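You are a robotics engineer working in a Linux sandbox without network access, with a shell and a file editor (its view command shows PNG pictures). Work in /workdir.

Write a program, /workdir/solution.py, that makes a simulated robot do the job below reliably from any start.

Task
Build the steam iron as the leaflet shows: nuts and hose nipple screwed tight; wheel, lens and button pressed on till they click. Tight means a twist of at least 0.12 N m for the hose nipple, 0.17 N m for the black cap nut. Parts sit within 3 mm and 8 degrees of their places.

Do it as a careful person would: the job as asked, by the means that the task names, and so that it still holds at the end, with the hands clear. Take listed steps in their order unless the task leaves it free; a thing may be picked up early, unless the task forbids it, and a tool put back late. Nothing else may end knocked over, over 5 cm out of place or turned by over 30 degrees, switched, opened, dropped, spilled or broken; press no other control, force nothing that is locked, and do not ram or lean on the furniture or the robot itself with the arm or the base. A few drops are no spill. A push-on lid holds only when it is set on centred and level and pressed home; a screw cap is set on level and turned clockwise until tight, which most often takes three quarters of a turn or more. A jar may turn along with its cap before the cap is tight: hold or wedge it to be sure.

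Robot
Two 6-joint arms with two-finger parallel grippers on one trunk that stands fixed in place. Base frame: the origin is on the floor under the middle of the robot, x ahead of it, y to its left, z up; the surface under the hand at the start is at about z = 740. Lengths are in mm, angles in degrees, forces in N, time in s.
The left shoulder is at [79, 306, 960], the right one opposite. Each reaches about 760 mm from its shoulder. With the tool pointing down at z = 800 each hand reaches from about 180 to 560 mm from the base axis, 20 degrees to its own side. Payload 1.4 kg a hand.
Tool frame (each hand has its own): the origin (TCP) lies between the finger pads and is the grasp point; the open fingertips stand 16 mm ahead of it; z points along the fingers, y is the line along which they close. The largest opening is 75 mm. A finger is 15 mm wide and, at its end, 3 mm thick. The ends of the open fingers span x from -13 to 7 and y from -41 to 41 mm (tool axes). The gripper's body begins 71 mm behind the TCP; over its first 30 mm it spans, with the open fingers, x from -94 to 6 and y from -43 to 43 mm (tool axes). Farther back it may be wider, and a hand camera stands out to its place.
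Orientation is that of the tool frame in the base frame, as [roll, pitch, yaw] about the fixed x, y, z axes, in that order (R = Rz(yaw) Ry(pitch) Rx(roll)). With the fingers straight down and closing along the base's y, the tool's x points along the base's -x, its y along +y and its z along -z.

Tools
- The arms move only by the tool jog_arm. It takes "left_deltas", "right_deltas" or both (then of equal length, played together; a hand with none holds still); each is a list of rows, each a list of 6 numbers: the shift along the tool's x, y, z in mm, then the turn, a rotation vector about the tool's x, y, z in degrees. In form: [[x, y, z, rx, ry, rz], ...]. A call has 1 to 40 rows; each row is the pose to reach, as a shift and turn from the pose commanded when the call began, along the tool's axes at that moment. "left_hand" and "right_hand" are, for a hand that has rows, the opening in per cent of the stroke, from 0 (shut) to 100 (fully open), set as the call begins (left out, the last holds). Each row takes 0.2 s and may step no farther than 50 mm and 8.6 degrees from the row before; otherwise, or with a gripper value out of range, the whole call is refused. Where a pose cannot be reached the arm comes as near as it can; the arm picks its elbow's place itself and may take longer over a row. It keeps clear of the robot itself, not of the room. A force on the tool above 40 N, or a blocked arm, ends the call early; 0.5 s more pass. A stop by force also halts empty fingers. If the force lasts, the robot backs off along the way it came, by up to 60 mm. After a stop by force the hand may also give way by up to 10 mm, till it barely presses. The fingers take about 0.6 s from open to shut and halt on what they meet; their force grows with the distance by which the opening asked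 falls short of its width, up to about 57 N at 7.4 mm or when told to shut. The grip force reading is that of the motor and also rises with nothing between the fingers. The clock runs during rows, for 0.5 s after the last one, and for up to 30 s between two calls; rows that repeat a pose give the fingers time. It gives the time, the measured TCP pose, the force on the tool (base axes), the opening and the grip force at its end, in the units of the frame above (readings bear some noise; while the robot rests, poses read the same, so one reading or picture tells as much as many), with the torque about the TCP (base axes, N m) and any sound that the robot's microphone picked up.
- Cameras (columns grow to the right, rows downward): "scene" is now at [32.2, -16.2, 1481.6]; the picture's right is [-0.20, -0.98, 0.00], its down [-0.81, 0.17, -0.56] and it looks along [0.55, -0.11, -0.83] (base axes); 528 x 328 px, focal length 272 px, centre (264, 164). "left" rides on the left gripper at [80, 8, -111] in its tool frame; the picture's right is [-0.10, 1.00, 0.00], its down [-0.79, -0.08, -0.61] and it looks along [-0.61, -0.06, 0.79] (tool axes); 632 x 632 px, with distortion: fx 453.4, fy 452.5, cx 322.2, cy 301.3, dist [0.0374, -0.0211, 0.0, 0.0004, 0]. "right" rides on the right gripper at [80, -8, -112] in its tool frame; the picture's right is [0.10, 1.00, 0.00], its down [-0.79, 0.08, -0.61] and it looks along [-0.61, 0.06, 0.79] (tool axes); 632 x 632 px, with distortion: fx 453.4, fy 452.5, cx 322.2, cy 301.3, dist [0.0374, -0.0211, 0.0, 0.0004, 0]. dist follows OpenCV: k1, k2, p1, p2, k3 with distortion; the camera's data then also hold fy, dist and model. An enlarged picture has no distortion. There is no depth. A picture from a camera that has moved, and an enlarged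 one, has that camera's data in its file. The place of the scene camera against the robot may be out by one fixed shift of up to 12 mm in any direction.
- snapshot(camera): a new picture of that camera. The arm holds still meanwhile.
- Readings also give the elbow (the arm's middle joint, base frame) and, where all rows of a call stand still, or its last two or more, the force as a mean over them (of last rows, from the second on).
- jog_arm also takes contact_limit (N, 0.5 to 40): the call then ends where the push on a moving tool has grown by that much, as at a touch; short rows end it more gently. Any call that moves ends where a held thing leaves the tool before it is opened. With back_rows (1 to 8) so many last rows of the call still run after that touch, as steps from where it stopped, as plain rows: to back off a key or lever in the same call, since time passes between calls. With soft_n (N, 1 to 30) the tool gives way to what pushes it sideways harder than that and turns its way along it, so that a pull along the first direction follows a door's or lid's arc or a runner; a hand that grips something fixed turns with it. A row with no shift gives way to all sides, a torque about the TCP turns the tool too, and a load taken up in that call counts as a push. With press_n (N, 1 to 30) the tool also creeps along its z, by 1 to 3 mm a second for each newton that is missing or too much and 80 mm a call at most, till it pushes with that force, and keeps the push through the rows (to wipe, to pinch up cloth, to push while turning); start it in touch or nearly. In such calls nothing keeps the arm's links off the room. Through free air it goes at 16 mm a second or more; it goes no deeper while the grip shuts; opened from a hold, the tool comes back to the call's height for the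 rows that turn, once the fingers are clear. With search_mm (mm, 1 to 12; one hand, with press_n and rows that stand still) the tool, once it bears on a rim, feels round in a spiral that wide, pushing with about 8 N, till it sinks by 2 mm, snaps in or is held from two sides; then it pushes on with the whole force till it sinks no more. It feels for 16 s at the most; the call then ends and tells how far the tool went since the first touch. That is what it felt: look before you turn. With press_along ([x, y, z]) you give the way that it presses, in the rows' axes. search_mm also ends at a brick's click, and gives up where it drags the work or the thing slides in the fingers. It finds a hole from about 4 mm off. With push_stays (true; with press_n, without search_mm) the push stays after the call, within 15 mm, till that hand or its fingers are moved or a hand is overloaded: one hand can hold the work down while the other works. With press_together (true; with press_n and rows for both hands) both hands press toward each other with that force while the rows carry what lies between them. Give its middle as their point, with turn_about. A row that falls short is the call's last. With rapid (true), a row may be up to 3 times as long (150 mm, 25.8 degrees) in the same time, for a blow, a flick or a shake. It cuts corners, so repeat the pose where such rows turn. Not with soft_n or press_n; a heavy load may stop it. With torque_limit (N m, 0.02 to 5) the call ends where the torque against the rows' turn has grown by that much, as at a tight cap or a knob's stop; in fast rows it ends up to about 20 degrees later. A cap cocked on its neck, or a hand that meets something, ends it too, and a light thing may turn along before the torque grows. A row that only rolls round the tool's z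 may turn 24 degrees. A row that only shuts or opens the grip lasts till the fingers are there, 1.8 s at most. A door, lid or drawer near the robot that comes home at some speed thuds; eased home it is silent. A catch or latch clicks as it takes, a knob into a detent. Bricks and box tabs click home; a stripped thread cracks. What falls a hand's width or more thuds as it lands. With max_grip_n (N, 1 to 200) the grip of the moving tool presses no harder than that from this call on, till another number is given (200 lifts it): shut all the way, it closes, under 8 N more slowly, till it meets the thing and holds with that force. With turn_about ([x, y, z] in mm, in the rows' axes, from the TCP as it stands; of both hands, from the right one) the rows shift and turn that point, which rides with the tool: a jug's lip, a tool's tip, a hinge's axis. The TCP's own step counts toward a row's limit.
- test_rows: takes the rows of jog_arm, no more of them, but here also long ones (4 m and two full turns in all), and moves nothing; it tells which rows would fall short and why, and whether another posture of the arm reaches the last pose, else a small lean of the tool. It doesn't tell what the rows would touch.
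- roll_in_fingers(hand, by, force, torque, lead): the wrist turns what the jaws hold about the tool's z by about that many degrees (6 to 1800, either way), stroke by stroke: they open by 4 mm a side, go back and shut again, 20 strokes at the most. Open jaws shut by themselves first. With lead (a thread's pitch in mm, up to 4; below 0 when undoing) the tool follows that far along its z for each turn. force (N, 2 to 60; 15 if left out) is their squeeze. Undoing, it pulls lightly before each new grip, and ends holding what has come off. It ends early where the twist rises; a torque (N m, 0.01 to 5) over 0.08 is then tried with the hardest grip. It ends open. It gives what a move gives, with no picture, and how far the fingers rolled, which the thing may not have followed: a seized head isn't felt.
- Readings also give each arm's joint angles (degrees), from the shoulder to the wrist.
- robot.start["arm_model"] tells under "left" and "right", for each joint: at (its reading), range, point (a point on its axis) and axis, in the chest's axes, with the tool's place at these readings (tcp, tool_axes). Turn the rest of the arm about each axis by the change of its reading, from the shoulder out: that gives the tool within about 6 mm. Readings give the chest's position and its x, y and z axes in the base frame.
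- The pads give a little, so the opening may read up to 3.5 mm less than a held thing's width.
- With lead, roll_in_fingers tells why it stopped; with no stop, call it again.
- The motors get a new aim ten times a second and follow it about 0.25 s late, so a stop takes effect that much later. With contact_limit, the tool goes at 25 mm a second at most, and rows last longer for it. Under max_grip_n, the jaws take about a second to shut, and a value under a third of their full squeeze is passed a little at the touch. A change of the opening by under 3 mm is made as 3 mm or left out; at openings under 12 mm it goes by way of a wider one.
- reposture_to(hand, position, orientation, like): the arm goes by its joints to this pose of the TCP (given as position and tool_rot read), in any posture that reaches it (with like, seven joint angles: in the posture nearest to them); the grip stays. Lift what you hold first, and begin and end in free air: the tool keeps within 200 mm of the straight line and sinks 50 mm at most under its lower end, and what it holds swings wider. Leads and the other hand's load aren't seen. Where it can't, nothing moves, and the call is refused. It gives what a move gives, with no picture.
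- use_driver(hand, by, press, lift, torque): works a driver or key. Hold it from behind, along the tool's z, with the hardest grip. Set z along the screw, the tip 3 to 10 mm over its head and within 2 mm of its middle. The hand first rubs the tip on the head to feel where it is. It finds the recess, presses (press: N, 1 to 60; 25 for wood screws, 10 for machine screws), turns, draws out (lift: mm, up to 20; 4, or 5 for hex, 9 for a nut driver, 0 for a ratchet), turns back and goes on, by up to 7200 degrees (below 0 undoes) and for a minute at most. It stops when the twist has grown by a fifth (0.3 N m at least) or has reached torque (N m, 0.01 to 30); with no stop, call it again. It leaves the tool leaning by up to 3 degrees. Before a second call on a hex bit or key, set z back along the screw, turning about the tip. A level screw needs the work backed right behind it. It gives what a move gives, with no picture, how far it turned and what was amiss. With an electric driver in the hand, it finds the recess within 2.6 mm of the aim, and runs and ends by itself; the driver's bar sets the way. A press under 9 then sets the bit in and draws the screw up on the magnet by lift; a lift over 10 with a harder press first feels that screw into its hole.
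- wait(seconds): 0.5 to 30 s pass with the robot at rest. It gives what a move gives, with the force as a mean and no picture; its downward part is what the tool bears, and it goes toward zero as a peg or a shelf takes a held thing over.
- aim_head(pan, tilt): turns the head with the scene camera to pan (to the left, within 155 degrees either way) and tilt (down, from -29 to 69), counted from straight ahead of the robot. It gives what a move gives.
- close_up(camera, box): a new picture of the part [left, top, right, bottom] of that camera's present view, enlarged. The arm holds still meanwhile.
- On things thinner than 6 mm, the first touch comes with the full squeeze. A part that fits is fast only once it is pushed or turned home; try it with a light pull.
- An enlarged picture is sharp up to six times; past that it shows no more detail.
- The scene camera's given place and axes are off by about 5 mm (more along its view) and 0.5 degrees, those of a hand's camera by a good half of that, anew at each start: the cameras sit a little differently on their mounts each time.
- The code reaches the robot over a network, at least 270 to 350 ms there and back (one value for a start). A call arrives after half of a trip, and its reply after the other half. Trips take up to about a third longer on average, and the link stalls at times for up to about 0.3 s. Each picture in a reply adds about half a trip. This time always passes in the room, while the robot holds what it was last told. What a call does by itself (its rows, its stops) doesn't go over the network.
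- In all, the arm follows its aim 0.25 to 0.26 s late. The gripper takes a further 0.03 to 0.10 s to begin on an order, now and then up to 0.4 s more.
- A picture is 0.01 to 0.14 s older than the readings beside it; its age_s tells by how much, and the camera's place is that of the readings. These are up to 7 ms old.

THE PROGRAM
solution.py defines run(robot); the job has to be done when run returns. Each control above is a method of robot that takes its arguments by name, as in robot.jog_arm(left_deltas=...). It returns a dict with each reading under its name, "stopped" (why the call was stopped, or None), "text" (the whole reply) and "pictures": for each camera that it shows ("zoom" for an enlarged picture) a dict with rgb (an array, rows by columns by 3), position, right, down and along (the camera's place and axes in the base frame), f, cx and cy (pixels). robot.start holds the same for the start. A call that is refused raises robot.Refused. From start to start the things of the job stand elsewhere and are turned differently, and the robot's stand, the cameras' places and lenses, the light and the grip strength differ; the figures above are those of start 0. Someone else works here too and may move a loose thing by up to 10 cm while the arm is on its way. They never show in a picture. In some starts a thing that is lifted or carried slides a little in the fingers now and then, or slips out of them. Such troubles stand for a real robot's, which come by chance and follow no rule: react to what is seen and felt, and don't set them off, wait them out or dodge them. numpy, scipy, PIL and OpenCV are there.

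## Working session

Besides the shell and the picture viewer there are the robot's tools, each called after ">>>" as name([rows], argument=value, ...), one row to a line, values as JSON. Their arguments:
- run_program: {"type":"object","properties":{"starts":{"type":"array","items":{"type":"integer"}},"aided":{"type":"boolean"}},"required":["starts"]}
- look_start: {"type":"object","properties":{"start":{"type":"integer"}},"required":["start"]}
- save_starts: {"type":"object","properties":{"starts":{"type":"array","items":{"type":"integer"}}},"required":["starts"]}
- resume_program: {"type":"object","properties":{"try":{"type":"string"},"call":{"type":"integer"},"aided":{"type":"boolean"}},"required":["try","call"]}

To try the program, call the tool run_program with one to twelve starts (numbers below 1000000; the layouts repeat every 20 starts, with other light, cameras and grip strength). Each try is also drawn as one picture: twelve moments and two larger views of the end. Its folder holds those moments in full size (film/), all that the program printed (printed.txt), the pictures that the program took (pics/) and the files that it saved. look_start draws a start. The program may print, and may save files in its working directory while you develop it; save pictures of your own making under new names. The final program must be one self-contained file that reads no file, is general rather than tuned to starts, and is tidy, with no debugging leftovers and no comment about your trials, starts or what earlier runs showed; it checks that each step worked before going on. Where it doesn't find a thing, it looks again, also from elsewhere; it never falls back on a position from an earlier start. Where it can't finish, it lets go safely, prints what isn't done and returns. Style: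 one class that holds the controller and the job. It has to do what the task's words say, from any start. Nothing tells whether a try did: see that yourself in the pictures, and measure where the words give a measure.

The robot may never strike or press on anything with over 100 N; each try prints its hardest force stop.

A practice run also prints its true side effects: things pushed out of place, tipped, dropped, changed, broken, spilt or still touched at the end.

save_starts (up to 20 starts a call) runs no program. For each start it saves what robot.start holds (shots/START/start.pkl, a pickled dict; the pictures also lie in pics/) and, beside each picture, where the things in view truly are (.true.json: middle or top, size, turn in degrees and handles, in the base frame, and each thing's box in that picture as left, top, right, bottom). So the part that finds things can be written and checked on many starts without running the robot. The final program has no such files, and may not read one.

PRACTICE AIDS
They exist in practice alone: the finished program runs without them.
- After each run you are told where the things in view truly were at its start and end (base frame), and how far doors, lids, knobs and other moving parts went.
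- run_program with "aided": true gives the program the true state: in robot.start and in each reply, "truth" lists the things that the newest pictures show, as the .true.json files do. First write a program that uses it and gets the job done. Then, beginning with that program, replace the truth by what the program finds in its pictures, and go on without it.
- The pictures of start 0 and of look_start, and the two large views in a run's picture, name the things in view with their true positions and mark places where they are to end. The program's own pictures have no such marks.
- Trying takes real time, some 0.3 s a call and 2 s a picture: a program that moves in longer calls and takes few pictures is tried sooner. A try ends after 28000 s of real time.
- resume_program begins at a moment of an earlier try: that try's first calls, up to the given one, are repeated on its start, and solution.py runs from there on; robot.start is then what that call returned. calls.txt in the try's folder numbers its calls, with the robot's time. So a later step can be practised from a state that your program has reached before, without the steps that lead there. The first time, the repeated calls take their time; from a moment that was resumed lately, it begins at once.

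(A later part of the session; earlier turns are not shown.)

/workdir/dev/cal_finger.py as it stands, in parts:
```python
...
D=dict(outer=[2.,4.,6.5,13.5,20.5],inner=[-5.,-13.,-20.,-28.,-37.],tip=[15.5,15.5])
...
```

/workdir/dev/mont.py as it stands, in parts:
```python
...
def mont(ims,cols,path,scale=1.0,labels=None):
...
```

```bash
cd /workdir && cat src/c_vision.py dev/lib.py dev/mont.py dev/calib.py dev/dims.py
```

```text
# ----------------------------------------------------------------------------- fitting shapes to pictures

def world_pose(frames, name):
    """frames maps a name to (parent, pose in the parent); the base frame is None."""
    if name is None:
        return np.eye(4)
    parent, T = frames[name]
    return world_pose(frames, parent) @ T


def lineage(frames, name):
    return [] if name is None else [name] + lineage(frames, frames[name][0])


def make_view(picture, frame):
    """An undistorted picture with its colour gradients; frame names its camera."""
    image = cv2.GaussianBlur(np.asarray(picture['rgb'], np.float32), (0, 0), 1.0)
    gx, gy = (cv2.Sobel(image, cv2.CV_32F, dx, 1 - dx, scale=1 / 8) for dx in (1, 0))
    noise = float(np.median(np.sqrt((gx * gx).sum(2))))
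    return {'frame': frame, 'image': image, 'gx': gx, 'gy': gy, 'floor': max(3.0 * noise, 0.8),
            'f': np.array([picture['f'], picture.get('fy', picture['f'])]),
            'centre': np.array([picture['cx'], picture['cy']]) - 0.5}


def project(view, camera, points):
    local = (np.asarray(points, float) - camera[:3, 3]) @ camera[:3, :3]
    return view['centre'] + view['f'] * local[..., :2] / np.maximum(local[..., 2:], 1e-3), local


def sample(image, uv):
    return cv2.remap(image, uv[..., 0].astype(np.float32), uv[..., 1].astype(np.float32), cv2.INTER_LINEAR,
                     borderMode=cv2.BORDER_REPLICATE)


def outline_of(shape, eye):
    """Points and directions of a shape's creases and of its contours as seen from eye."""
    points, directions = [shape['points']], [shape['directions']]
    for T, (r0, z0), (r1, z1) in shape['cones']:
        e = (eye - T[:3, 3]) @ T[:3, :3]
        cosine = (r0 + (r1 - r0) / (z1 - z0) * (e[2] - z0)) / max(np.hypot(e[0], e[1]), 1e-6)
        if abs(cosine) < 1:
            for angle in np.arctan2(e[1], e[0]) + np.array([-1, 1]) * np.arccos(cosine):
                c, s = np.cos(angle), np.sin(angle)
                p, d = line_samples(*apply(T, [(r0 * c, r0 * s, z0), (r1 * c, r1 * s, z1)]))
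                points.append(p)
                directions.append(d)
    return np.vstack(points), np.vstack(directions)


def blocked(shape, eye, points, margin):
    """Which points lie behind one of the shape's convex solids, these grown by margin."""
    hidden = np.zeros(len(points), bool)
    rays = points - eye
    for normals, offsets, centre, radius in shape['solids']:
        along = np.clip(rays @ (centre - eye) / (rays * rays).sum(1), 0, 1)
        near = np.flatnonzero(~hidden & (np.linalg.norm(eye + along[:, None] * rays - centre, axis=1) < radius + margin))
        if len(near):
            slope = rays[near] @ normals.T
            t = (margin - offsets - normals @ eye) / np.where(np.abs(slope) < 1e-9, 1e-9, slope)
            hidden[near] = np.where(slope < 0, t, 0).max(1).clip(0) < np.where(slope >= 0, t, 1).min(1).clip(None, 1)
    return hidden


def hidden_points(frames, shapes, eye, points, own=None):
    """Which world points the bodies hide from eye; what may shift against own hides a little more."""
    hidden = np.zeros(len(points), bool)
    for name, shape in shapes.items():
        back = inverse(world_pose(frames, name))
        together = own is not None and lineage(frames, name)[-1] == lineage(frames, own)[-1]
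        margin = -0.15 if together else shape['margin']
        hidden[~hidden] = blocked(shape, apply(back, eye), apply(back, points[~hidden]), margin)
    return hidden


def model_edges(frames, shapes, view, name, spacing=5.0):
    """The visible edge samples of a body, thinned out: their indices, points and directions in its own frame."""
    camera, T = world_pose(frames, view['frame']), world_pose(frames, name)
    points, directions = outline_of(shapes[name], apply(inverse(T), camera[:3, 3]))
    uv, local = project(view, camera, apply(T, points))
    height, width = view['image'].shape[:2]
    keep = np.flatnonzero((local[:, 2] > 20) & (uv > 4).all(1) & (uv < [width - 5, height - 5]).all(1))
    keep = keep[~hidden_points(frames, shapes, camera[:3, 3], apply(T, points[keep]), name)]
    step = project(view, camera, apply(T, points[keep] + 0.1 * directions[keep]))[0] - uv[keep]
    travelled = np.cumsum(np.minimum(np.linalg.norm(np.diff(uv[keep], axis=0, prepend=0), axis=1), spacing))
    first = np.diff(travelled // spacing, prepend=-1) > 0
    keep = keep[first & (np.linalg.norm(step, axis=1) * local[keep, 2] > 0.03 * view['f'][0])]
    return keep, points[keep], directions[keep]


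def edge_geometry(frames, view, name, points, directions):
    """Pixels, pixel normals, world points and the pixel shift along the normal for each mm that a point moves."""
    camera, T = world_pose(frames, view['frame']), world_pose(frames, name)
    world = apply(T, points)
    uv, local = project(view, camera, world)
    tangent = unit(project(view, camera, apply(T, points + 0.1 * directions))[0] - uv)
    normal = np.c_[-tangent[:, 1], tangent[:, 0]]
    scaled = normal * view['f'] / local[:, 2:]
    lever = np.c_[scaled, -(scaled * local[:, :2]).sum(1) / local[:, 2]] @ camera[:3, :3].T
    return uv, normal, world, lever


def edge_candidates(view, uv, normal, reach):
    """Offsets along each normal at which the picture has an edge of that direction, and how clear it is (0 to 1)."""
    steps = np.arange(-reach - 1.0, reach + 2.0)
    tangent = np.c_[normal[:, 1], -normal[:, 0]]
    line = uv[:, None] + steps[None, :, None] * normal[:, None]
    gx, gy = (sum(sample(view[g], line + k * tangent[:, None]) for k in (-1.5, 0, 1.5)) / 3 for g in ('gx', 'gy'))
    across, along = (np.linalg.norm(gx * v[:, None, None, 0] + gy * v[:, None, None, 1], axis=2)
                     for v in (normal, tangent))
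    before, here, after = across[:, :-2], across[:, 1:-1], across[:, 2:]
    peak = (here > before) & (here >= after) & (here > view['floor']) & (along[:, 1:-1] < 0.5 * here)
    offsets = steps[1:-1] + np.where(peak, 0.5 * (before - after) / np.minimum(before - 2 * here + after, -1e-6), 0)
    return offsets, peak * (here - view['floor']) / (here + 2.0 * view['floor'])


def edge_maps(view):
    """Half-size maps of how clear an edge is, for eight directions of its normal."""
    if 'maps' not in view:
        gx, gy = (cv2.resize(view[g], None, fx=0.5, fy=0.5, interpolation=cv2.INTER_AREA) for g in ('gx', 'gy'))
        xx, xy, yy = (gx * gx).sum(2), (gx * gy).sum(2), (gy * gy).sum(2)
        strength = np.sqrt(xx + yy)
        clear = np.clip(strength - 0.7 * view['floor'], 0, None) / (strength + 2.0 * view['floor'])
        direction = np.arctan2(2 * xy, xx - yy)
        maps = [clear * np.clip(np.cos(direction - k * np.pi / 4), 0, 1) ** 4 for k in range(8)]
        view['maps'] = [cv2.GaussianBlur(m, (0, 0), 0.8) - 0.7 * cv2.GaussianBlur(m, (0, 0), 4.0) for m in maps]
    return view['maps']


def best_shift(view, uv, normal, reach, spins=(0.0,)):
    """The shift and spin in the picture that lays the samples best on edges; gives the pixels moved so."""
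    r = int(reach / 2) + 1
    pad = 2 * r + 40
    maps = [np.pad(m, pad) for m in edge_maps(view)]
    stride = len(uv) // 400 + 1
    middle, best = uv.mean(0), (-np.inf, uv)
    distance = np.hypot(*np.mgrid[-r:r + 1, -r:r + 1]) / r
    for spin in spins:
        moved = middle + (uv - middle) @ turn(2, spin)[:2, :2].T
        bins = np.round((np.arctan2(normal[:, 1], normal[:, 0]) + spin) * 8 / np.pi).astype(int) % 8
        score = np.zeros((2 * r + 1, 2 * r + 1), np.float32)
        for k, (u, v) in zip(bins[::stride], np.round((moved[::stride] - 0.5) / 2).astype(int) + pad):
            score += maps[k][v - r:v + r + 1, u - r:u + r + 1]
        score *= 1 - 0.2 * distance ** 2
        v, u = np.unravel_index(score.argmax(), score.shape)
        if score[v, u] > best[0]:
            best = (score[v, u], moved + 2.0 * np.array([u - r, v - r]))
    return best[1]


def edge_jacobian(frames, free, view, name, world, lever):
    """How the samples move along their normals with the twists of the free frames."""
    J = np.zeros((len(world), 6 * len(free)))
    for k, frame in enumerate(free):
        sign = (frame in lineage(frames, name)) - (frame in lineage(frames, view['frame']))
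        if sign:
            T = world_pose(frames, frame)
            J[:, 6 * k:6 * k + 6] = sign * np.c_[lever @ T[:3, :3], np.cross(world - T[:3, 3], lever) @ T[:3, :3]]
    return J


def fit(frames, shapes, sights, free, searches=(), blur=3.0):
    """Moves the free frames so that the bodies' edges lie on those of the pictures.

    sights lists (view, body); free maps a frame to the six spreads (mm, radians) of its present pose;
    searches lists (view, bodies, reach in pixels, spins) that are first matched as a whole.
    Gives the new frames, the share and number of samples on an edge for each sight, and the covariance.
    """
    start, frames = frames, dict(frames)
    spread = np.concatenate([np.asarray(s, float) for s in free.values()])
    state = np.zeros(len(spread))

    def solve(rows):
        H, g = np.diag(1 / spread ** 2), -state / spread ** 2
        for J, target, weight in rows:
            H = H + J.T @ (J * weight[:, None])
            g = g + J.T @ (target * weight)
        return np.linalg.solve(H, g), H

    def advance(step):
        state[:] += step
        for k, frame in enumerate(free):
            frames[frame] = (start[frame][0], start[frame][1] @ twist_pose(state[6 * k:6 * k + 6]))

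    def linearise(view, name, edges):
        uv, normal, world, lever = edge_geometry(frames, view, name, *edges[1:])
        return uv, normal, edge_jacobian(frames, free, view, name, world, lever), np.linalg.norm(lever, axis=1)

    goals = []
    for view, names, reach, spins in searches:
        seen = [(name, model_edges(frames, shapes, view, name)) for name in names]
        lines = [linearise(view, name, edges) for name, edges in seen]
        if sum(len(line[0]) for line in lines) > 8:
            moved = best_shift(view, *(np.vstack([line[k] for line in lines]) for k in (0, 1)), reach, spins)
            pieces = np.split(moved, np.cumsum([len(line[0]) for line in lines]))
            goals += [(view, name, edges, goal) for (name, edges), goal in zip(seen, pieces)]
    for _ in range(2 if goals else 0):
        rows = []
        for view, name, edges, goal in goals:
            uv, normal, J, _ = linearise(view, name, edges)
            rows.append((J, ((goal - uv) * normal).sum(1), np.full(len(uv), 0.02)))
        advance(solve(rows)[0])

    for widths in ((2 * blur, 1.5 * blur, blur), (blur, blur, 2.0), (2.0, 1.4, 1.1, 1.1)):
        found = []
        for view, name in sights:
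            uv, normal, J, scale = linearise(view, name, model_edges(frames, shapes, view, name))
            offsets, clarity = edge_candidates(view, uv, normal, int(2.5 * widths[0]) + 2) if len(uv) else (J, J)
            found.append((J, offsets, clarity, scale))
        step = np.zeros(len(state))
        for width in widths:
            rows, support = [], []
            for J, offsets, clarity, scale in found:
                width2 = width ** 2 + (0.08 * scale[:, None]) ** 2
                match = clarity * np.exp(-0.5 * (offsets - (J @ step)[:, None]) ** 2 / width2)
                total = match.sum(1)
                share = total / (total + 0.12)
                target = (match * offsets).sum(1) / np.maximum(total, 1e-9)
                rows.append((J, target, share / (4 * (0.1 * width ** 2 + (0.1 * scale) ** 2))))
                support.append((float(share.mean()) if len(share) else 0.0, len(share)))
            step, H = solve(rows)
        advance(step)
    return frames, support, np.linalg.inv(H)
import sys,glob,pickle,json,time
sys.path.insert(0,'/workdir/dev')
for f in sorted(glob.glob('/workdir/src/[a-d]_*.py')): exec(compile(open(f).read(),f,'exec'),globals())
from mont import mont
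np.set_printoptions(precision=2,suppress=True,linewidth=200)
def cam_pose(p):
    U,_,V=np.linalg.svd(np.c_[p['right'],p['down'],p['along']]); return pose(p['position'],U@V)
def read_pose(r,h): return pose(r[h+'_position'],Rotation.from_euler('xyz',r[h+'_tool_rot'],degrees=True).as_matrix())
def undist(p):
    if 'dist' not in p: return p
    K=np.array([[p['f'],0,p['cx']-.5],[0,p['fy'],p['cy']-.5],[0,0,1]]); q=dict(p); q['rgb']=cv2.undistort(p['rgb'],K,np.array(p['dist'])); del q['dist']; return q
def draw(frames,shapes,view,names,gamma=.7,spacing=5):
    im=(255*(np.clip(view['image'],0,255)/255)**gamma).astype('u1')
    for n in names:
        e=model_edges(frames,shapes,view,n,spacing)
        if not len(e[0]): continue
        uv,nr,_,_=edge_geometry(frames,view,n,*e[1:]); o,c=edge_candidates(view,uv,nr,3); ok=((np.abs(o)<1.5)*c).max(1)>0.05
        for (u,v),k in zip(uv,ok): cv2.circle(im,(int(round(u*16)),int(round(v*16))),14,(0,255,0) if k else (255,0,255),-1,cv2.LINE_AA,4)
    return im
import numpy as np, cv2
def mont(ims,cols,path,scale=1.0,labels=None):
    h=max(i.shape[0] for i in ims); w=max(i.shape[1] for i in ims)
    rows=(len(ims)+cols-1)//cols
    W=np.zeros((rows*h,cols*w,3),np.uint8)
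    for k,im in enumerate(ims):
        im=np.ascontiguousarray(im).copy()
        if labels: cv2.putText(im,str(labels[k]),(4,18),0,0.6,(255,255,0),2)
        W[k//cols*h:k//cols*h+im.shape[0],k%cols*w:k%cols*w+im.shape[1]]=im
    if scale!=1: W=cv2.resize(W,None,fx=scale,fy=scale,interpolation=cv2.INTER_AREA if scale<1 else cv2.INTER_CUBIC)
    cv2.imwrite(path,W[:,:,::-1])
from lib import *
import copy
def calibrate(D,keys,builder,problems,iters=3,sig=0.6,verbose=True):
    """problems: dicts with frames, bodies{frame:shape name}, sights, free, searches, extra shapes"""
    idx=[(k,i) for k in keys for i in range(len(D[k]))]
    D0=copy.deepcopy(D)
    for it in range(iters):
        S=builder(D); dS=[]
        for k,i in idx:
            E=copy.deepcopy(D); E[k][i]+=1e-4; dS.append(builder(E))
        n=len(idx); H=np.eye(n)/sig**2; g=-np.array([D[k][i]-D0[k][i] for k,i in idx])/sig**2; sup=[]
        for P in problems:
            shapes={f:S[s] for f,s in P['bodies'].items()}; shapes.update(P.get('extra',{}))
            fr,su,cov=fit(P.get('fitted',P['frames']),shapes,P['sights'],P['free'],P['searches'] if 'fitted' not in P else (),blur=3 if 'fitted' not in P else 1.5)
            P['fitted']=fr; P['support']=su; P['shapes']=shapes; P['cov']=cov
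            m=sum(a*b for a,b in su)/max(1,sum(b for a,b in su)); sup.append(m)
            if m<P.get('min',0.35): continue
            sp=np.concatenate([np.asarray(s,float) for s in P['free'].values()])
            st=np.concatenate([pose_twist(inverse(P['frames'][f][1])@fr[f][1]) for f in P['free']])
            A=np.diag(np.r_[1/sp**2,np.zeros(n)]); b=np.r_[-st/sp**2,np.zeros(n)]
            for view,name in P['sights']:
                e=model_edges(fr,shapes,view,name)
                if not len(e[0]): continue
                uv,nr,w,lev=edge_geometry(fr,view,name,*e[1:]); J=edge_jacobian(fr,P['free'],view,name,w,lev)
                T=world_pose(fr,name); eye=apply(inverse(T),world_pose(fr,view['frame'])[:3,3]); K=np.zeros((len(uv),n)); p0=outline_of(shapes[name],eye)[0]
                for j,s in enumerate(dS):
                    p1=outline_of(s[P['bodies'][name]],eye)[0]
                    if len(p1)==len(p0): K[:,j]=(((p1-p0)[e[0]]/1e-4@T[:3,:3].T)*lev).sum(1)
                sc=np.linalg.norm(lev,axis=1); o,c=edge_candidates(view,uv,nr,9); w2=1.3**2+((.35 if it<iters-2 else .15)*sc[:,None])**2
                mt=c*np.exp(-.5*o**2/w2); tot=mt.sum(1); t=(mt*o).sum(1)/np.maximum(tot,1e-9); wt=tot/(tot+.12)/(4*(.12+(.1*sc)**2))
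                JJ=np.c_[J,K]; A+=JJ.T@(JJ*wt[:,None]); b+=JJ.T@(t*wt)
            m=len(sp); X=np.linalg.solve(A[:m,:m],np.c_[A[:m,m:],b[:m]])
            H+=A[m:,m:]-A[m:,:m]@X[:,:n]; g+=b[m:]-A[m:,:m]@X[:,n]
        d=np.linalg.solve(H,g); sd=np.sqrt(np.diag(np.linalg.inv(H)))
        for (k,i),x in zip(idx,d): D[k][i]=round(D[k][i]+float(x),3)
        if verbose: print('it',it,'support',np.round(np.mean(sup),3),'max step',np.abs(d).max().round(2))
    if verbose:
        print(np.round(sup,2))
        for k in keys: print(k,np.round(D[k],2).tolist(),'+-',[round(float(s),2) for (kk,i),s in zip(idx,sd) if kk==k])
    return D
import numpy as np
XS=[-100,-80,-60,-40,-20,0,20,45,70,86]
D=dict(
 sole_x=[-119.,89.5,86.], sole_y=[15.5,28.5,39.,46.5,52.,54.5,55.3,54.5,53.3,52.3,49.], sole_z=[12.,1.],
 pad=[-63.5,58.,21.5,20.], stud=[3.,140.7,141.5,2.2,120.],
 plate=[57.5,26.,8.,3.65,6.5,-26.,13.],
 cover_x=[-114.,85.5,82.5], cover_y=[11.5,24.5,35.,42.5,48.,51.,52.3,51.5,50.3,49.5,46.5], cover_z=[35.],
 strip=[-79.,77.5,19.,45.,3.65,6.], peg=[-70.,4.5,49.5,51.,3.3], stub=[63.,35.,8.,46.,4.,54.,55.,3.], label=[6.,66.,-42.,-26.],
 handle=[-88.5,64.5,14.,22.,3.55,3.], hpeg=[-74.,4.5,26.5,28.,3.3],
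 element=[-42.5,27.5,4.7,4.,60.,76.,33.,20.], term=[68.,22.,3.,22.5],
 fuse=[6.,0.6,4.,5.7,16.5,19.8,4.8,21.], thermostat=[12.5,5.,19.,11.5,20.,4.5,36.2,3.7,37.,3.,44.2,2.2,45.],
 wheel=[15.8,12.,14.3,13.5,10.,14.], lens=[7.,11.,5.,13.], button=[7.8,11.,5.8,13.],
 spacer=[7.9,16.,3.5,15.2,4.3], nut=[11.3,15.5,9.,18.], post=[8.3,45.,3.5,44.2,4.3], washer=[9.3,3.,3.5],
 nipple=[10.3,12.,5.,21.,6.,22.,26.5,4.,29.,2.])
def build(D,g,only=None):
    lathe,ring,join,slab,block,mirrored,rod,wire,raised,make_shape=[g[k] for k in 'lathe ring join slab block mirrored rod wire raised make_shape'.split()]
    S={}
    def want(n): return only is None or n in only
    def hull(x,y): return mirrored([(x[0],0)]+list(zip(XS[:-1]+[x[2]],y[:-1]))+[(x[1],y[-1])])
    if want('soleplate'):
        n,h,w,z=D['pad']; r,z1,z2,r2,zt=D['stud']
        pad=mirrored([(n+w-w*np.cos(a),w*np.sin(a)) for a in np.radians([0,22.5,45,67.5,90])]+[(h,w)])
        S['soleplate']=join(slab(hull(D['sole_x'],D['sole_y']),D['sole_z'][1],D['sole_z'][0]),slab(pad,D['sole_z'][0],z,False),*[lathe([(r,z),(r,zt),(r,z1),(r2,z2)],x,creases=[0,1,3]) for x in(-47.5,47.5)])
    if want('plate'):
        a,b,z,r,rf,xf,rb=D['plate']; S['plate']=join(block(-a,a,b,0,z),ring(r,z,-47.5),ring(r,z,47.5),ring(rf,z,xf),ring(rb,z))
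    if want('cover'):
        z=D['cover_z'][0]; a,b,w,zs,r,rb=D['strip']; px,pr,p1,p2,pr2=D['peg']; sx,sy,R,s1,sr,s2,s3,sr2=D['stub']; l=D['label']
        S['cover']=join(slab(hull(D['cover_x'],D['cover_y']),0,z,False),block(a,b,w,z,zs),ring(r,zs,-47.5),ring(r,zs,47.5),ring(rb,zs),lathe([(pr,zs),(pr,p1),(pr2,p2)],px),lathe([(R,z),(R,s1),(sr,s1),(sr,s2),(sr2,s3)],sx,sy,creases=[0,1,2,4]),wire(raised([(l[0],l[2]),(l[1],l[2]),(l[1],l[3]),(l[0],l[3])],z),True))
    if want('handle'):
        a,b,w,z,r,c=D['handle']; px,pr,p1,p2,pr2=D['hpeg']
        S['handle']=join(g['bar'](a,b,w,z,c),ring(r,z,-47.5),ring(r,z,47.5),lathe([(pr,z),(pr,p1),(pr2,p2)],px))
    if want('element'):
        cx,R,r,z,a,b,w,h=D['element']; tx,ty,tr,tz=D['term']
        path=[(a,R,z)]+[(cx-R*np.sin(t),R*np.cos(t),z) for t in np.linspace(0,np.pi,9)]+[(a,-R,z)]
        S['element']=join(*[rod(p,q,r) for p,q in zip(path,path[1:])],block(a,b,w,0,h),*[lathe([(tr,h),(tr,tz)],tx,y) for y in(-ty,ty)])
    if want('fuse'): r,c,z1,rb,z2,z3,rt,h=D['fuse']; S['fuse']=lathe([(r,c),(r,z1),(rb,z1),(rb,z2),(r,z2),(r,z3),(rt,h)],creases=[0,1,4,5,6])
    if want('thermostat'): r,z1,z2,r2,z3,r3,z4,r4,z5,r5,z6,r6,h=D['thermostat']; S['thermostat']=lathe([(r,0),(r,z1),(r,z2),(r2,z3),(r3,z3),(r3,z4),(r4,z5),(r5,z5),(r5,z6),(r6,h)],creases=[0,1,2,4,5,9])
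    if want('wheel'): r,z1,r2,z2,r3,h=D['wheel']; S['wheel']=lathe([(r,0),(r,z1),(r2,z2),(r3,z2),(r3,h)],creases=[0,1,2,4])
    for n in('lens','button','nut'):
        if want(n): r,z1,r2,h=D[n]; S[n]=lathe([(r,0),(r,z1),(r2,h)])
    for n in('spacer','post'):
        if want(n): r,h,ri,zi,rc=D[n]; S[n]=join(lathe([(r,0),(r,h)]),ring(rc,h))
    if want('washer'): r,h,ri=D['washer']; S['washer']=join(lathe([(r,0),(r,h)]),ring(ri,h))
    if want('nipple'): r,z1,rn,z2,rb,z3,z4,rt,h,ri=D['nipple']; S['nipple']=join(lathe([(r,0),(r,z1),(rn,z1),(rn,z2),(rb,z3),(rb,z4),(rt,h)],creases=[0,1,2,4,5,6]),ring(ri,h))
    return S
```

```bash
cd /workdir && cat dev/cal_sole.py dev/cal_finger.py solution.py && python3 -c "
import pickle
print(pickle.load(open('dev/D.pkl','rb')))
p=pickle.load(open('runs/006_start1/data.pkl','rb'))
print(list(p))
" && cat shots/1/pics/*scene.true.json | head -c 6000
```

```text
from calib import *
import dims
from dims import D
P=[]
def mount(s,h):
    p=undist(s['pictures'][h]); C=inverse(read_pose(s,h))@cam_pose(p); v=make_view(p,'cam')
    fr,su,_=fit({'f':(None,np.eye(4)),'cam':(None,C)},{'f':finger_outline(75)},[(v,'f')],{'cam':[3]*3+[.005]*3},[(v,['f'],40,(0,))])
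    return C,fr['cam'][1]
TR={1:(348,-3,-11),9:(379,88,-142),15:(363,-16,-65)}
for r,(x,y,a) in TR.items():
    _,pics,_=pickle.load(open(f'/workdir/runs/005_start{r}/data.pkl','rb')); s=pickle.load(open(f'/workdir/shots/{r}/start.pkl','rb'))
    M={h:mount(s,h) for h in SIDE}; B=level((x,y,740),np.radians(a))@pose((15,0,0))
    for k,p in pics.items():
        if k.startswith('sole_'):
            h=k.split('_')[1]; v=make_view(undist(p),'cam'); T=cam_pose(p)@inverse(M[h][0])
            P.append(dict(name=(r,k),h=h,frames={'sole':(None,B),'tool':(None,T),'cam':('tool',M[h][1])},bodies={'sole':'soleplate'},extra={'tool':gripper_shape(h,75)},sights=[(v,'sole')],free={'tool':[8]*3+[.06]*3},searches=[(v,['sole'],70,np.radians([-6,-3,0,3,6]))]))
        if k=='s_soleplate':
            v=make_view(p,'cam'); P.append(dict(name=(r,k),frames={'sole':(None,B),'cam':(None,cam_pose(p))},bodies={'sole':'soleplate'},sights=[(v,'sole')],free={'cam':[8]*3+[.008]*3},searches=[(v,['sole'],50,(0,))]))
calibrate(D,['sole_x','sole_y','sole_z','pad','stud'],lambda D:dims.build(D,globals(),['soleplate']),P,6,0.8)
for p in P:
    if 'h' in p:
        T0,T1=p['frames']['tool'][1],p['fitted']['tool'][1]; q0,q1=joints(p['h'],T0),joints(p['h'],T1)
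        print(p['name'],'q',np.degrees(q0).round(0),'dp',(T1-T0)[:3,3].round(1),'dr',np.degrees(T0[:3,:3]@pose_twist(inverse(T0)@T1)[3:]).round(1),'dq',np.degrees(q1-q0).round(1),round(p['support'][0][0],2))
mont([draw(p['fitted'],p['shapes'],p['sights'][0][0],['sole'])[:420] for p in P[:12:2]],3,'/tmp/a.png')
pickle.dump(D,open('D.pkl','wb'))
from calib import *
ZO=[16,0,-12,-30,-48]; ZI=[16,6,-5,-18,-32]
D=dict(outer=[2.,4.,6.5,13.5,20.5],inner=[-5.,-13.,-20.,-28.,-37.],tip=[15.5,15.5])
def fing(D,w):
    out=[]
    for s in(1,-1):
        o=[(6.5,s*(w/2+y),z) for y,z in zip(D['outer'],[D['tip'][0]]+ZO[1:])]; i=[(x,s*w/2,z) for x,z in zip(D['inner'],[D['tip'][1]]+ZI[1:])]
        out.append(wire(o[::-1]+[(6.5,s*w/2,D['tip'][0])]+i))
    return join(*out)
builder=lambda D:{w:fing(D,w) for w in(75,40)}
P=[]
def add(h,items):
    fr={'f%d'%w:(None,np.eye(4)) for w,_,_ in items}; fr['cam']=(None,items[0][2]); V=[make_view(p,'cam') for w,p,_ in items]
    P.append(dict(h=h,frames=fr,bodies={'f%d'%w:w for w,_,_ in items},sights=[(v,'f%d'%w) for v,(w,_,_) in zip(V,items)],free={'cam':[2.5]*3+[.006]*3},searches=[(V[0],['f75'],30,(0,))]))
for h in SIDE:
    for i in range(20):
        s=pickle.load(open(f'/workdir/shots/{i}/start.pkl','rb')); p=undist(s['pictures'][h]); add(h,[(75,p,inverse(read_pose(s,h))@cam_pose(p))])
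    for r in (1,21,41):
        pics=pickle.load(open(f'/workdir/runs/006_start{r}/data.pkl','rb'))
        add(h,[(w,pics[f'fing_{h}_{w}'],inverse(read_pose(pics[f'fing_{h}_{w}']['read'],h))@cam_pose(pics[f'fing_{h}_{w}'])) for w in(75,40)]); del pics
calibrate(D,list(D),builder,P,5,1.5)
for h in SIDE:
    d=np.array([np.r_[p['fitted']['cam'][1][:3,3]-p['frames']['cam'][1][:3,3],np.degrees(pose_twist(inverse(p['frames']['cam'][1])@p['fitted']['cam'][1])[3:])] for p in P if p['h']==h]); print(h,d.mean(0),d.std(0)); print(d[[1,20,21,22]])
mont([draw(p['fitted'],p['shapes'],*[p['sights'][-1][0],[p['sights'][-1][1]]])[180:500] for p in P[::9]],3,'/tmp/a.png')
import numpy as np
from scipy.spatial.transform import Rotation
SIDE={'left':1.0,'right':-1.0}
UPPER, FORE, FORE_BEND, WRIST, HAND, HAND_OFF = 264.0, 252.24, np.radians(13.76), 74.0, 166.2, 43.7
def rot(v): return Rotation.from_rotvec(v).as_matrix()
def rotvec(R): return Rotation.from_matrix(R).as_rotvec()
def Rz(a): c,s=np.cos(a),np.sin(a); return np.array([[c,-s,0],[s,c,0],[0,0,1.]])
def Ry(a): c,s=np.cos(a),np.sin(a); return np.array([[c,0,s],[0,1.,0],[-s,0,c]])
def Rx(a): c,s=np.cos(a),np.sin(a); return np.array([[1.,0,0],[0,c,-s],[0,s,c]])
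def pose(R=None,p=(0,0,0)):
    T=np.eye(4)
    if R is not None: T[:3,:3]=R
    T[:3,3]=p; return T
def inv(T): return pose(T[:3,:3].T,-T[:3,:3].T@T[:3,3])
def fk(h,q):
    A=Rz(q[0]); b=np.array([60,300*SIDE[h],960.1])
    a1,a2,a3=q[1],q[1]+q[2]-FORE_BEND,q[1]+q[2]+q[3]
    r=20+UPPER*np.sin(a1)+FORE*np.sin(a2)+WRIST*np.sin(a3); z=UPPER*np.cos(a1)+FORE*np.cos(a2)+WRIST*np.cos(a3)
    R=A@Ry(a3)@Rx(q[4])@Rz(q[5])
    return pose(R,b+A@[r,0,z]+R@[HAND_OFF,0,HAND])
def ik(h,T):
    R=T[:3,:3]; P=T[:3,3]-R@[HAND_OFF,0,HAND]-[60,300*SIDE[h],960.1]
    q0=np.arctan2(P[1],P[0]); M=Rz(-q0)@R
    a3=np.arctan2(M[0,2],M[2,2])%(2*np.pi); q4=-np.arcsin(M[1,2]); q5=np.arctan2(M[1,0],M[1,1])
    r=np.hypot(P[0],P[1])-20-WRIST*np.sin(a3); z=P[2]-WRIST*np.cos(a3)
    c=(r*r+z*z-UPPER**2-FORE**2)/(2*UPPER*FORE)
    if abs(c)>1: return None
    b=np.arccos(c); a1=np.arctan2(r,z)-np.arctan2(FORE*np.sin(b),UPPER+FORE*np.cos(b))
    q2=b+FORE_BEND
    return np.array([q0,a1,q2,a3-a1-q2,q4,q5])
def read(r,h): return pose(Rotation.from_euler('xyz',r[h+'_tool_rot'],degrees=True).as_matrix(),r[h+'_position'])
def euler(T): return [float(v) for v in Rotation.from_matrix(T[:3,:3]).as_euler('xyz',degrees=True)]
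def row(T0,T):
    D=inv(T0)@T; return [float(v) for v in np.r_[D[:3,3],np.degrees(rotvec(D[:3,:3]))]]
def tool(p,yaw,tilt=0):
    return pose(Rz(np.radians(yaw))@Ry(np.pi-np.radians(tilt)),p)
import pickle, time
class X:
    def __init__(s,robot): s.r=robot; s.cmd={}; s.pics={}; s.last=robot.start
    def rep(s,h,T):
        try: s.last=s.r.reposture_to(hand=h,position=[float(v) for v in T[:3,3]],orientation=euler(T)); s.cmd[h]=T; return True
        except s.r.Refused as e: print('refused',h,T[:3,3],e); return False
    def jog(s,h,T,n=None,hold=0,**k):
        q0,q1=ik(h,s.cmd[h]),ik(h,T)
        if q1 is None: print('no ik'); return False
        if n is None: n=int(max(np.abs(np.degrees(q1-q0)).sum()/8,np.linalg.norm(T[:3,3]-s.cmd[h][:3,3])/35))+1
        s.last=s.r.jog_arm(**{h+'_deltas':[row(s.cmd[h],fk(h,q0+(q1-q0)*min(1,(i+1)/n))) for i in range(n+hold)]},**k); s.cmd[h]=T
        if s.last['stopped']: print('STOP',s.last['stopped'])
        return True
    def grip(s,h,w): s.last=s.r.jog_arm(**{h+'_deltas':[[0]*6]*4,h+'_hand':w/.75})
    def keep(s,name,r,cam,src):
        p=dict(r['pictures'][cam]); p['cam']=src; p['read']={k:v for k,v in s.last.items() if k not in('pictures','text','truth','arm_model')}; p['truth']=r.get('truth'); s.pics[name]=p; return p
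    def snap(s,name,cam): return s.keep(name,s.r.snapshot(camera=cam),cam,cam)
    def box(s,name,cam,u,v,k):
        W,H=(528,328) if cam=='scene' else (632,632); w,h=W/k/2,H/k/2
        u=np.clip(u,w,W-w); v=np.clip(v,h,H-h)
        return s.keep(name,s.r.close_up(camera=cam,box=[float(u-w),float(v-h),float(u+w),float(v+h)]),'zoom',cam)
    def zoom(s,name,cam,P,k):
        p0=s.r.start['pictures'][cam]; C=pose(np.c_[p0['right'],p0['down'],p0['along']],p0['position'])
        if cam!='scene': C=read(s.last,cam)@inv(read(s.r.start,cam))@C
        d=(inv(C)@np.r_[P,1])[:3]
        return s.box(name,cam,p0['cx']+p0['f']*d[0]/d[2],p0['cy']+p0['f']*d[1]/d[2],k)
    def save(s): pickle.dump(s.pics,open('data.pkl','wb'))
def azim(h,P): return np.degrees(np.arctan2(P[1]-300*SIDE[h],P[0]-60))
def run(robot):
    x=X(robot)
    for h,s in SIDE.items(): x.rep(h,tool([250,s*420,950],s*30))
    parts={'left':dict(thermo=(501,235,767),fuse=(394,224,754),wheel=(326,209,751),lens=(307,272,750),button=(299,326,750),spacer=(293,376,752),nut=(255,220,753),plate=(367,338,748),element=(459,340,755),block=(468,275,755)),
     'right':dict(post=(248,-194,766),washer=(255,-372,753),nipple=(342,-362,758),handle=(334,-241,758),hpeg=(327,-176,770),cover=(446,-254,771),stub=(490,-335,792),cpeg=(440,-205,795),tip=(300,-6,878))}
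    for h in SIDE:
        for n,P in parts[h].items():
            P=np.array(P,float); az=azim(h,P); big=n in('plate','element','handle','cover')
            for k,(dy,t) in enumerate([(0,0),(0,35)]+([(80,0),(-80,0)] if big else [])):
                T=tool(P+[0,0,55 if big else 45 if t==0 else 35],az+dy,t)
                if t: T=T@pose(p=[0,0,-25])
                if big: T=T@pose(p=[20,0,-15])
                if ik(h,T) is None: T=tool(T[:3,3],az+dy,15)
                if ik(h,T) is None: continue
                up=s=None
                if k==0 and (n=='tip' or n in('thermo','post')): x.rep(h,tool(P+[0,0,90 if n!='tip' else 60],az,15))
                x.jog(h,T,hold=2)
                x.zoom(f'{n}_{k}',h,P,1.1 if big else 1.8 if n=='block' else 3)
        x.rep(h,tool([330,SIDE[h]*250,950],0))
        for w in (75,40,16,0):
            x.grip(h,w); x.box(f'fing_{h}_{w}',h,316,316,1); 
            if w in(16,0): x.box(f'fingz_{h}_{w}',h,322,270,3)
            print(h,w,x.last[h+'_gripper_width'],x.last[h+'_gripper_force'])
        x.grip(h,75)
    x.rep('left',tool([330,280,960],-90,35))
    x.grip('right',30)
    for k,yaw in enumerate([0,90,-90]):
        x.rep('right',tool([330,-120,900],yaw+20 if yaw else 0,0)); x.last=robot.wait(seconds=1)
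        x.box(f'grip_{k}','left',316,316,1.3)
        x.zoom(f'grips_{k}','scene',[330,-120,970],2.5)
    x.save()
{'sole_x': [-115.692, 91.354, 87.576], 'sole_y': [12.816, 26.536, 37.305, 45.532, 50.913, 54.002, 54.901, 54.455, 53.536, 52.043, 48.072], 'sole_z': [12.863, 1.087], 'pad': [-61.834, 57.922, 21.332, 21.488], 'stud': [2.569, 139.983, 140.687, 2.036, 119.148], 'plate': [57.5, 26.0, 8.0, 3.65, 6.5, -26.0, 13.0], 'cover_x': [-114.0, 85.5, 82.5], 'cover_y': [11.5, 24.5, 35.0, 42.5, 48.0, 51.0, 52.3, 51.5, 50.3, 49.5, 46.5], 'cover_z': [35.0], 'strip': [-79.0, 77.5, 19.0, 45.0, 3.65, 6.0], 'peg': [-70.0, 4.5, 49.5, 51.0, 3.3], 'stub': [63.0, 35.0, 8.0, 46.0, 4.0, 54.0, 55.0, 3.0], 'label': [6.0, 66.0, -42.0, -26.0], 'handle': [-88.5, 64.5, 14.0, 22.0, 3.55, 3.0], 'hpeg': [-74.0, 4.5, 26.5, 28.0, 3.3], 'element': [-42.5, 27.5, 4.7, 4.0, 60.0, 76.0, 33.0, 20.0], 'term': [68.0, 22.0, 3.0, 22.5], 'fuse': [6.0, 0.6, 4.0, 5.7, 16.5, 19.8, 4.8, 21.0], 'thermostat': [12.5, 5.0, 19.0, 11.5, 20.0, 4.5, 36.2, 3.7, 37.0, 3.0, 44.2, 2.2, 45.0], 'wheel': [15.8, 12.0, 14.3, 13.5, 10.0, 14.0], 'lens': [7.0, 11.0, 5.0, 13.0], 'button': [7.8, 11.0, 5.8, 13.0], 'spacer': [7.9, 16.0, 3.5, 15.2, 4.3], 'nut': [11.3, 15.5, 9.0, 18.0], 'post': [8.3, 45.0, 3.5, 44.2, 4.3], 'washer': [9.3, 3.0, 3.5], 'nipple': [10.3, 12.0, 5.0, 21.0, 6.0, 22.0, 26.5, 4.0, 29.0, 2.0]}
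['thermo_0', 'thermo_1', 'fuse_0', 'fuse_1', 'wheel_0', 'wheel_1', 'lens_0', 'lens_1', 'button_0', 'button_1', 'spacer_0', 'spacer_1', 'nut_0', 'nut_1', 'plate_0', 'plate_1', 'plate_2', 'plate_3', 'element_0', 'element_1', 'element_2', 'element_3', 'block_0', 'block_1', 'fing_left_75', 'fing_left_40', 'fing_left_16', 'fingz_left_16', 'fing_left_0', 'fingz_left_0', 'post_0', 'post_1', 'washer_0', 'washer_1', 'nipple_0', 'nipple_1', 'handle_0', 'handle_1', 'handle_2', 'handle_3', 'hpeg_0', 'hpeg_1', 'cover_0', 'cover_1', 'cover_2', 'cover_3', 'stub_0', 'stub_1', 'cpeg_0', 'cpeg_1', 'tip_0', 'tip_1', 'fing_right_75', 'fing_right_40', 'fing_right_16', 'fingz_right_16', 'fing_right_0', 'fingz_right_0', 'grip_0', 'grips_0', 'grip_1', 'grips_1', 'grip_2', 'grips_2']
{"time_s": 0.0, "things": [{"name": "soleplate", "centre": [348.0, -3.0, 811.0], "size": [210.0, 112.0, 142.0], "yaw": -11.0, "tilt": 0, "foot_top_z": [740.0, 881.0], "box": [250, 132, 290, 207]}, {"name": "heating element", "centre": [459.0, 340.0, 755.0], "size": [149.0, 67.0, 25.0], "yaw": -82.0, "tilt": 0, "foot_top_z": [742.0, 767.0], "box": [138, 132, 185, 150]}, {"name": "pressure plate", "centre": [367.0, 338.0, 748.0], "size": [115.0, 52.0, 8.0], "yaw": -82.0, "tilt": 0, "foot_top_z": [744.0, 752.0], "box": [135, 157, 175, 177]}, {"name": "thermostat", "centre": [501.0, 235.0, 767.0], "size": [25.0, 25.0, 45.0], "yaw": -69.0, "tilt": 0, "foot_top_z": [744.0, 789.0]}, {"name": "thermal fuse", "centre": [394.0, 224.0, 754.0], "size": [12.0, 12.0, 21.0], "yaw": -82.0, "tilt": 0, "foot_top_z": [744.0, 765.0]}, {"name": "steel cover", "centre": [446.0, -254.0, 771.0], "size": [202.0, 106.0, 55.0], "yaw": -84.0, "tilt": 0, "foot_top_z": [744.0, 798.0], "box": [316, 125, 386, 160]}, {"name": "cork handle", "centre":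 [334.0, -241.0, 758.0], "size": [153.0, 28.0, 28.0], "yaw": -84.0, "tilt": 0, "foot_top_z": [744.0, 772.0], "box": [322, 170, 375, 185]}, {"name": "white spacer", "centre": [293.0, 376.0, 752.0], "size": [16.0, 15.0, 16.0], "yaw": -82.0, "tilt": 0, "foot_top_z": [744.0, 760.0], "box": [134, 185, 141, 192]}, {"name": "handle post", "centre": [248.0, -194.0, 766.0], "size": [17.0, 16.0, 45.0], "yaw": -84.0, "tilt": 0, "foot_top_z": [744.0, 789.0], "box": [332, 198, 342, 209]}, {"name": "washer", "centre": [249.0, -320.0, 753.0], "size": [19.0, 18.0, 3.0], "yaw": -84.0, "tilt": 0, "foot_top_z": [752.0, 755.0], "box": [376, 202, 383, 209]}, {"name": "white spacer", "centre": [238.0, 369.0, 752.0], "size": [16.0, 15.0, 16.0], "yaw": -82.0, "tilt": 0, "foot_top_z": [744.0, 760.0], "box": [132, 203, 140, 210]}, {"name": "handle post", "centre": [255.0, -254.0, 766.0], "size": [17.0, 16.0, 45.0], "yaw": -84.0, "tilt": 0, "foot_top_z": [744.0, 789.0], "box": [352, 196, 363, 207]}, {"name": "washer", "centre": [255.0, -372.0, 753.0], "size": [19.0, 18.0, 3.0], "yaw": -84.0, "tilt": 0, "foot_top_z": [752.0, 755.0], "box": [394, 200, 401, 207]}, {"name": "black cap nut", "centre": [245.0, 294.0, 753.0], "size": [23.0, 23.0, 18.0], "yaw": 98.0, "tilt": 0, "foot_top_z": [744.0, 762.0], "box": [158, 200, 168, 209]}, {"name": "black cap nut", "centre": [255.0, 220.0, 753.0], "size": [23.0, 23.0, 18.0], "yaw": 98.0, "tilt": 0, "foot_top_z": [744.0, 762.0], "box": [185, 197, 194, 206]}, {"name": "thermostat wheel", "centre": [326.0, 209.0, 751.0], "size": [32.0, 32.0, 14.0], "yaw": 98.0, "tilt": 0, "foot_top_z": [744.0, 758.0], "box": [190, 173, 202, 185]}]}
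```

View /workdir/start0/pics/000_scene.png

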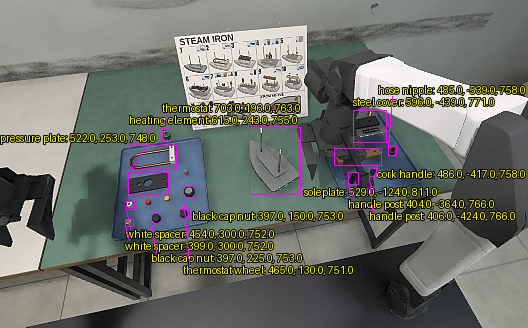

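```bash
cd /workdir/dev && python3 -c "
from lib import *
p=pickle.load(open('../runs/006_start1/data.pkl','rb'))
ks=[k+'_1' for k in 'thermo fuse wheel lens button spacer nut post washer nipple stub cpeg hpeg tip block'.split()]
mont([p[k]['rgb'] for k in ks],5,'/tmp/a.png',0.5,ks)
ks=[k+'_'+i for k in 'plate element handle cover'.split() for i in '012']
mont([p[k]['rgb'] for k in ks if k in p],4,'/tmp/b.png',0.6,ks)
print(p['thermo_0']['truth'])
print(p['thermo_0']['read'].keys())
"; ls ../runs/002_start7/pics ../runs/003_start7/pics | head -50
```

```text
None
dict_keys(['stopped', 'clock', 'left_position', 'left_tool_rot', 'left_ft_force', 'left_mean force', 'left_ft_torque', 'left_gripper_width', 'left_gripper_force', 'left_joint angles', 'left_elbow', 'right_position', 'right_tool_rot', 'right_ft_force', 'right_mean force', 'right_ft_torque', 'right_gripper_width', 'right_gripper_force', 'right_joint angles', 'right_elbow', "left joints allow a turn about the tool's z of", 'chest position', 'chest axes', 'head pan, tilt'])
../runs/002_start7/pics:
000_left.json
000_left.png
000_right.json
000_right.png
000_scene.json
000_scene.png
001_zoom.json
001_zoom.png
002_zoom.json
002_zoom.png
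003_zoom.json
003_zoom.png
004_zoom.json
004_zoom.png
005_zoom.json
005_zoom.png
006_zoom.json
006_zoom.png
007_zoom.json
007_zoom.png

../runs/003_start7/pics:
000_left.json
000_left.png
000_right.json
000_right.png
000_scene.json
000_scene.png
063_right.json
063_right.png
064_zoom.json
064_zoom.png
```

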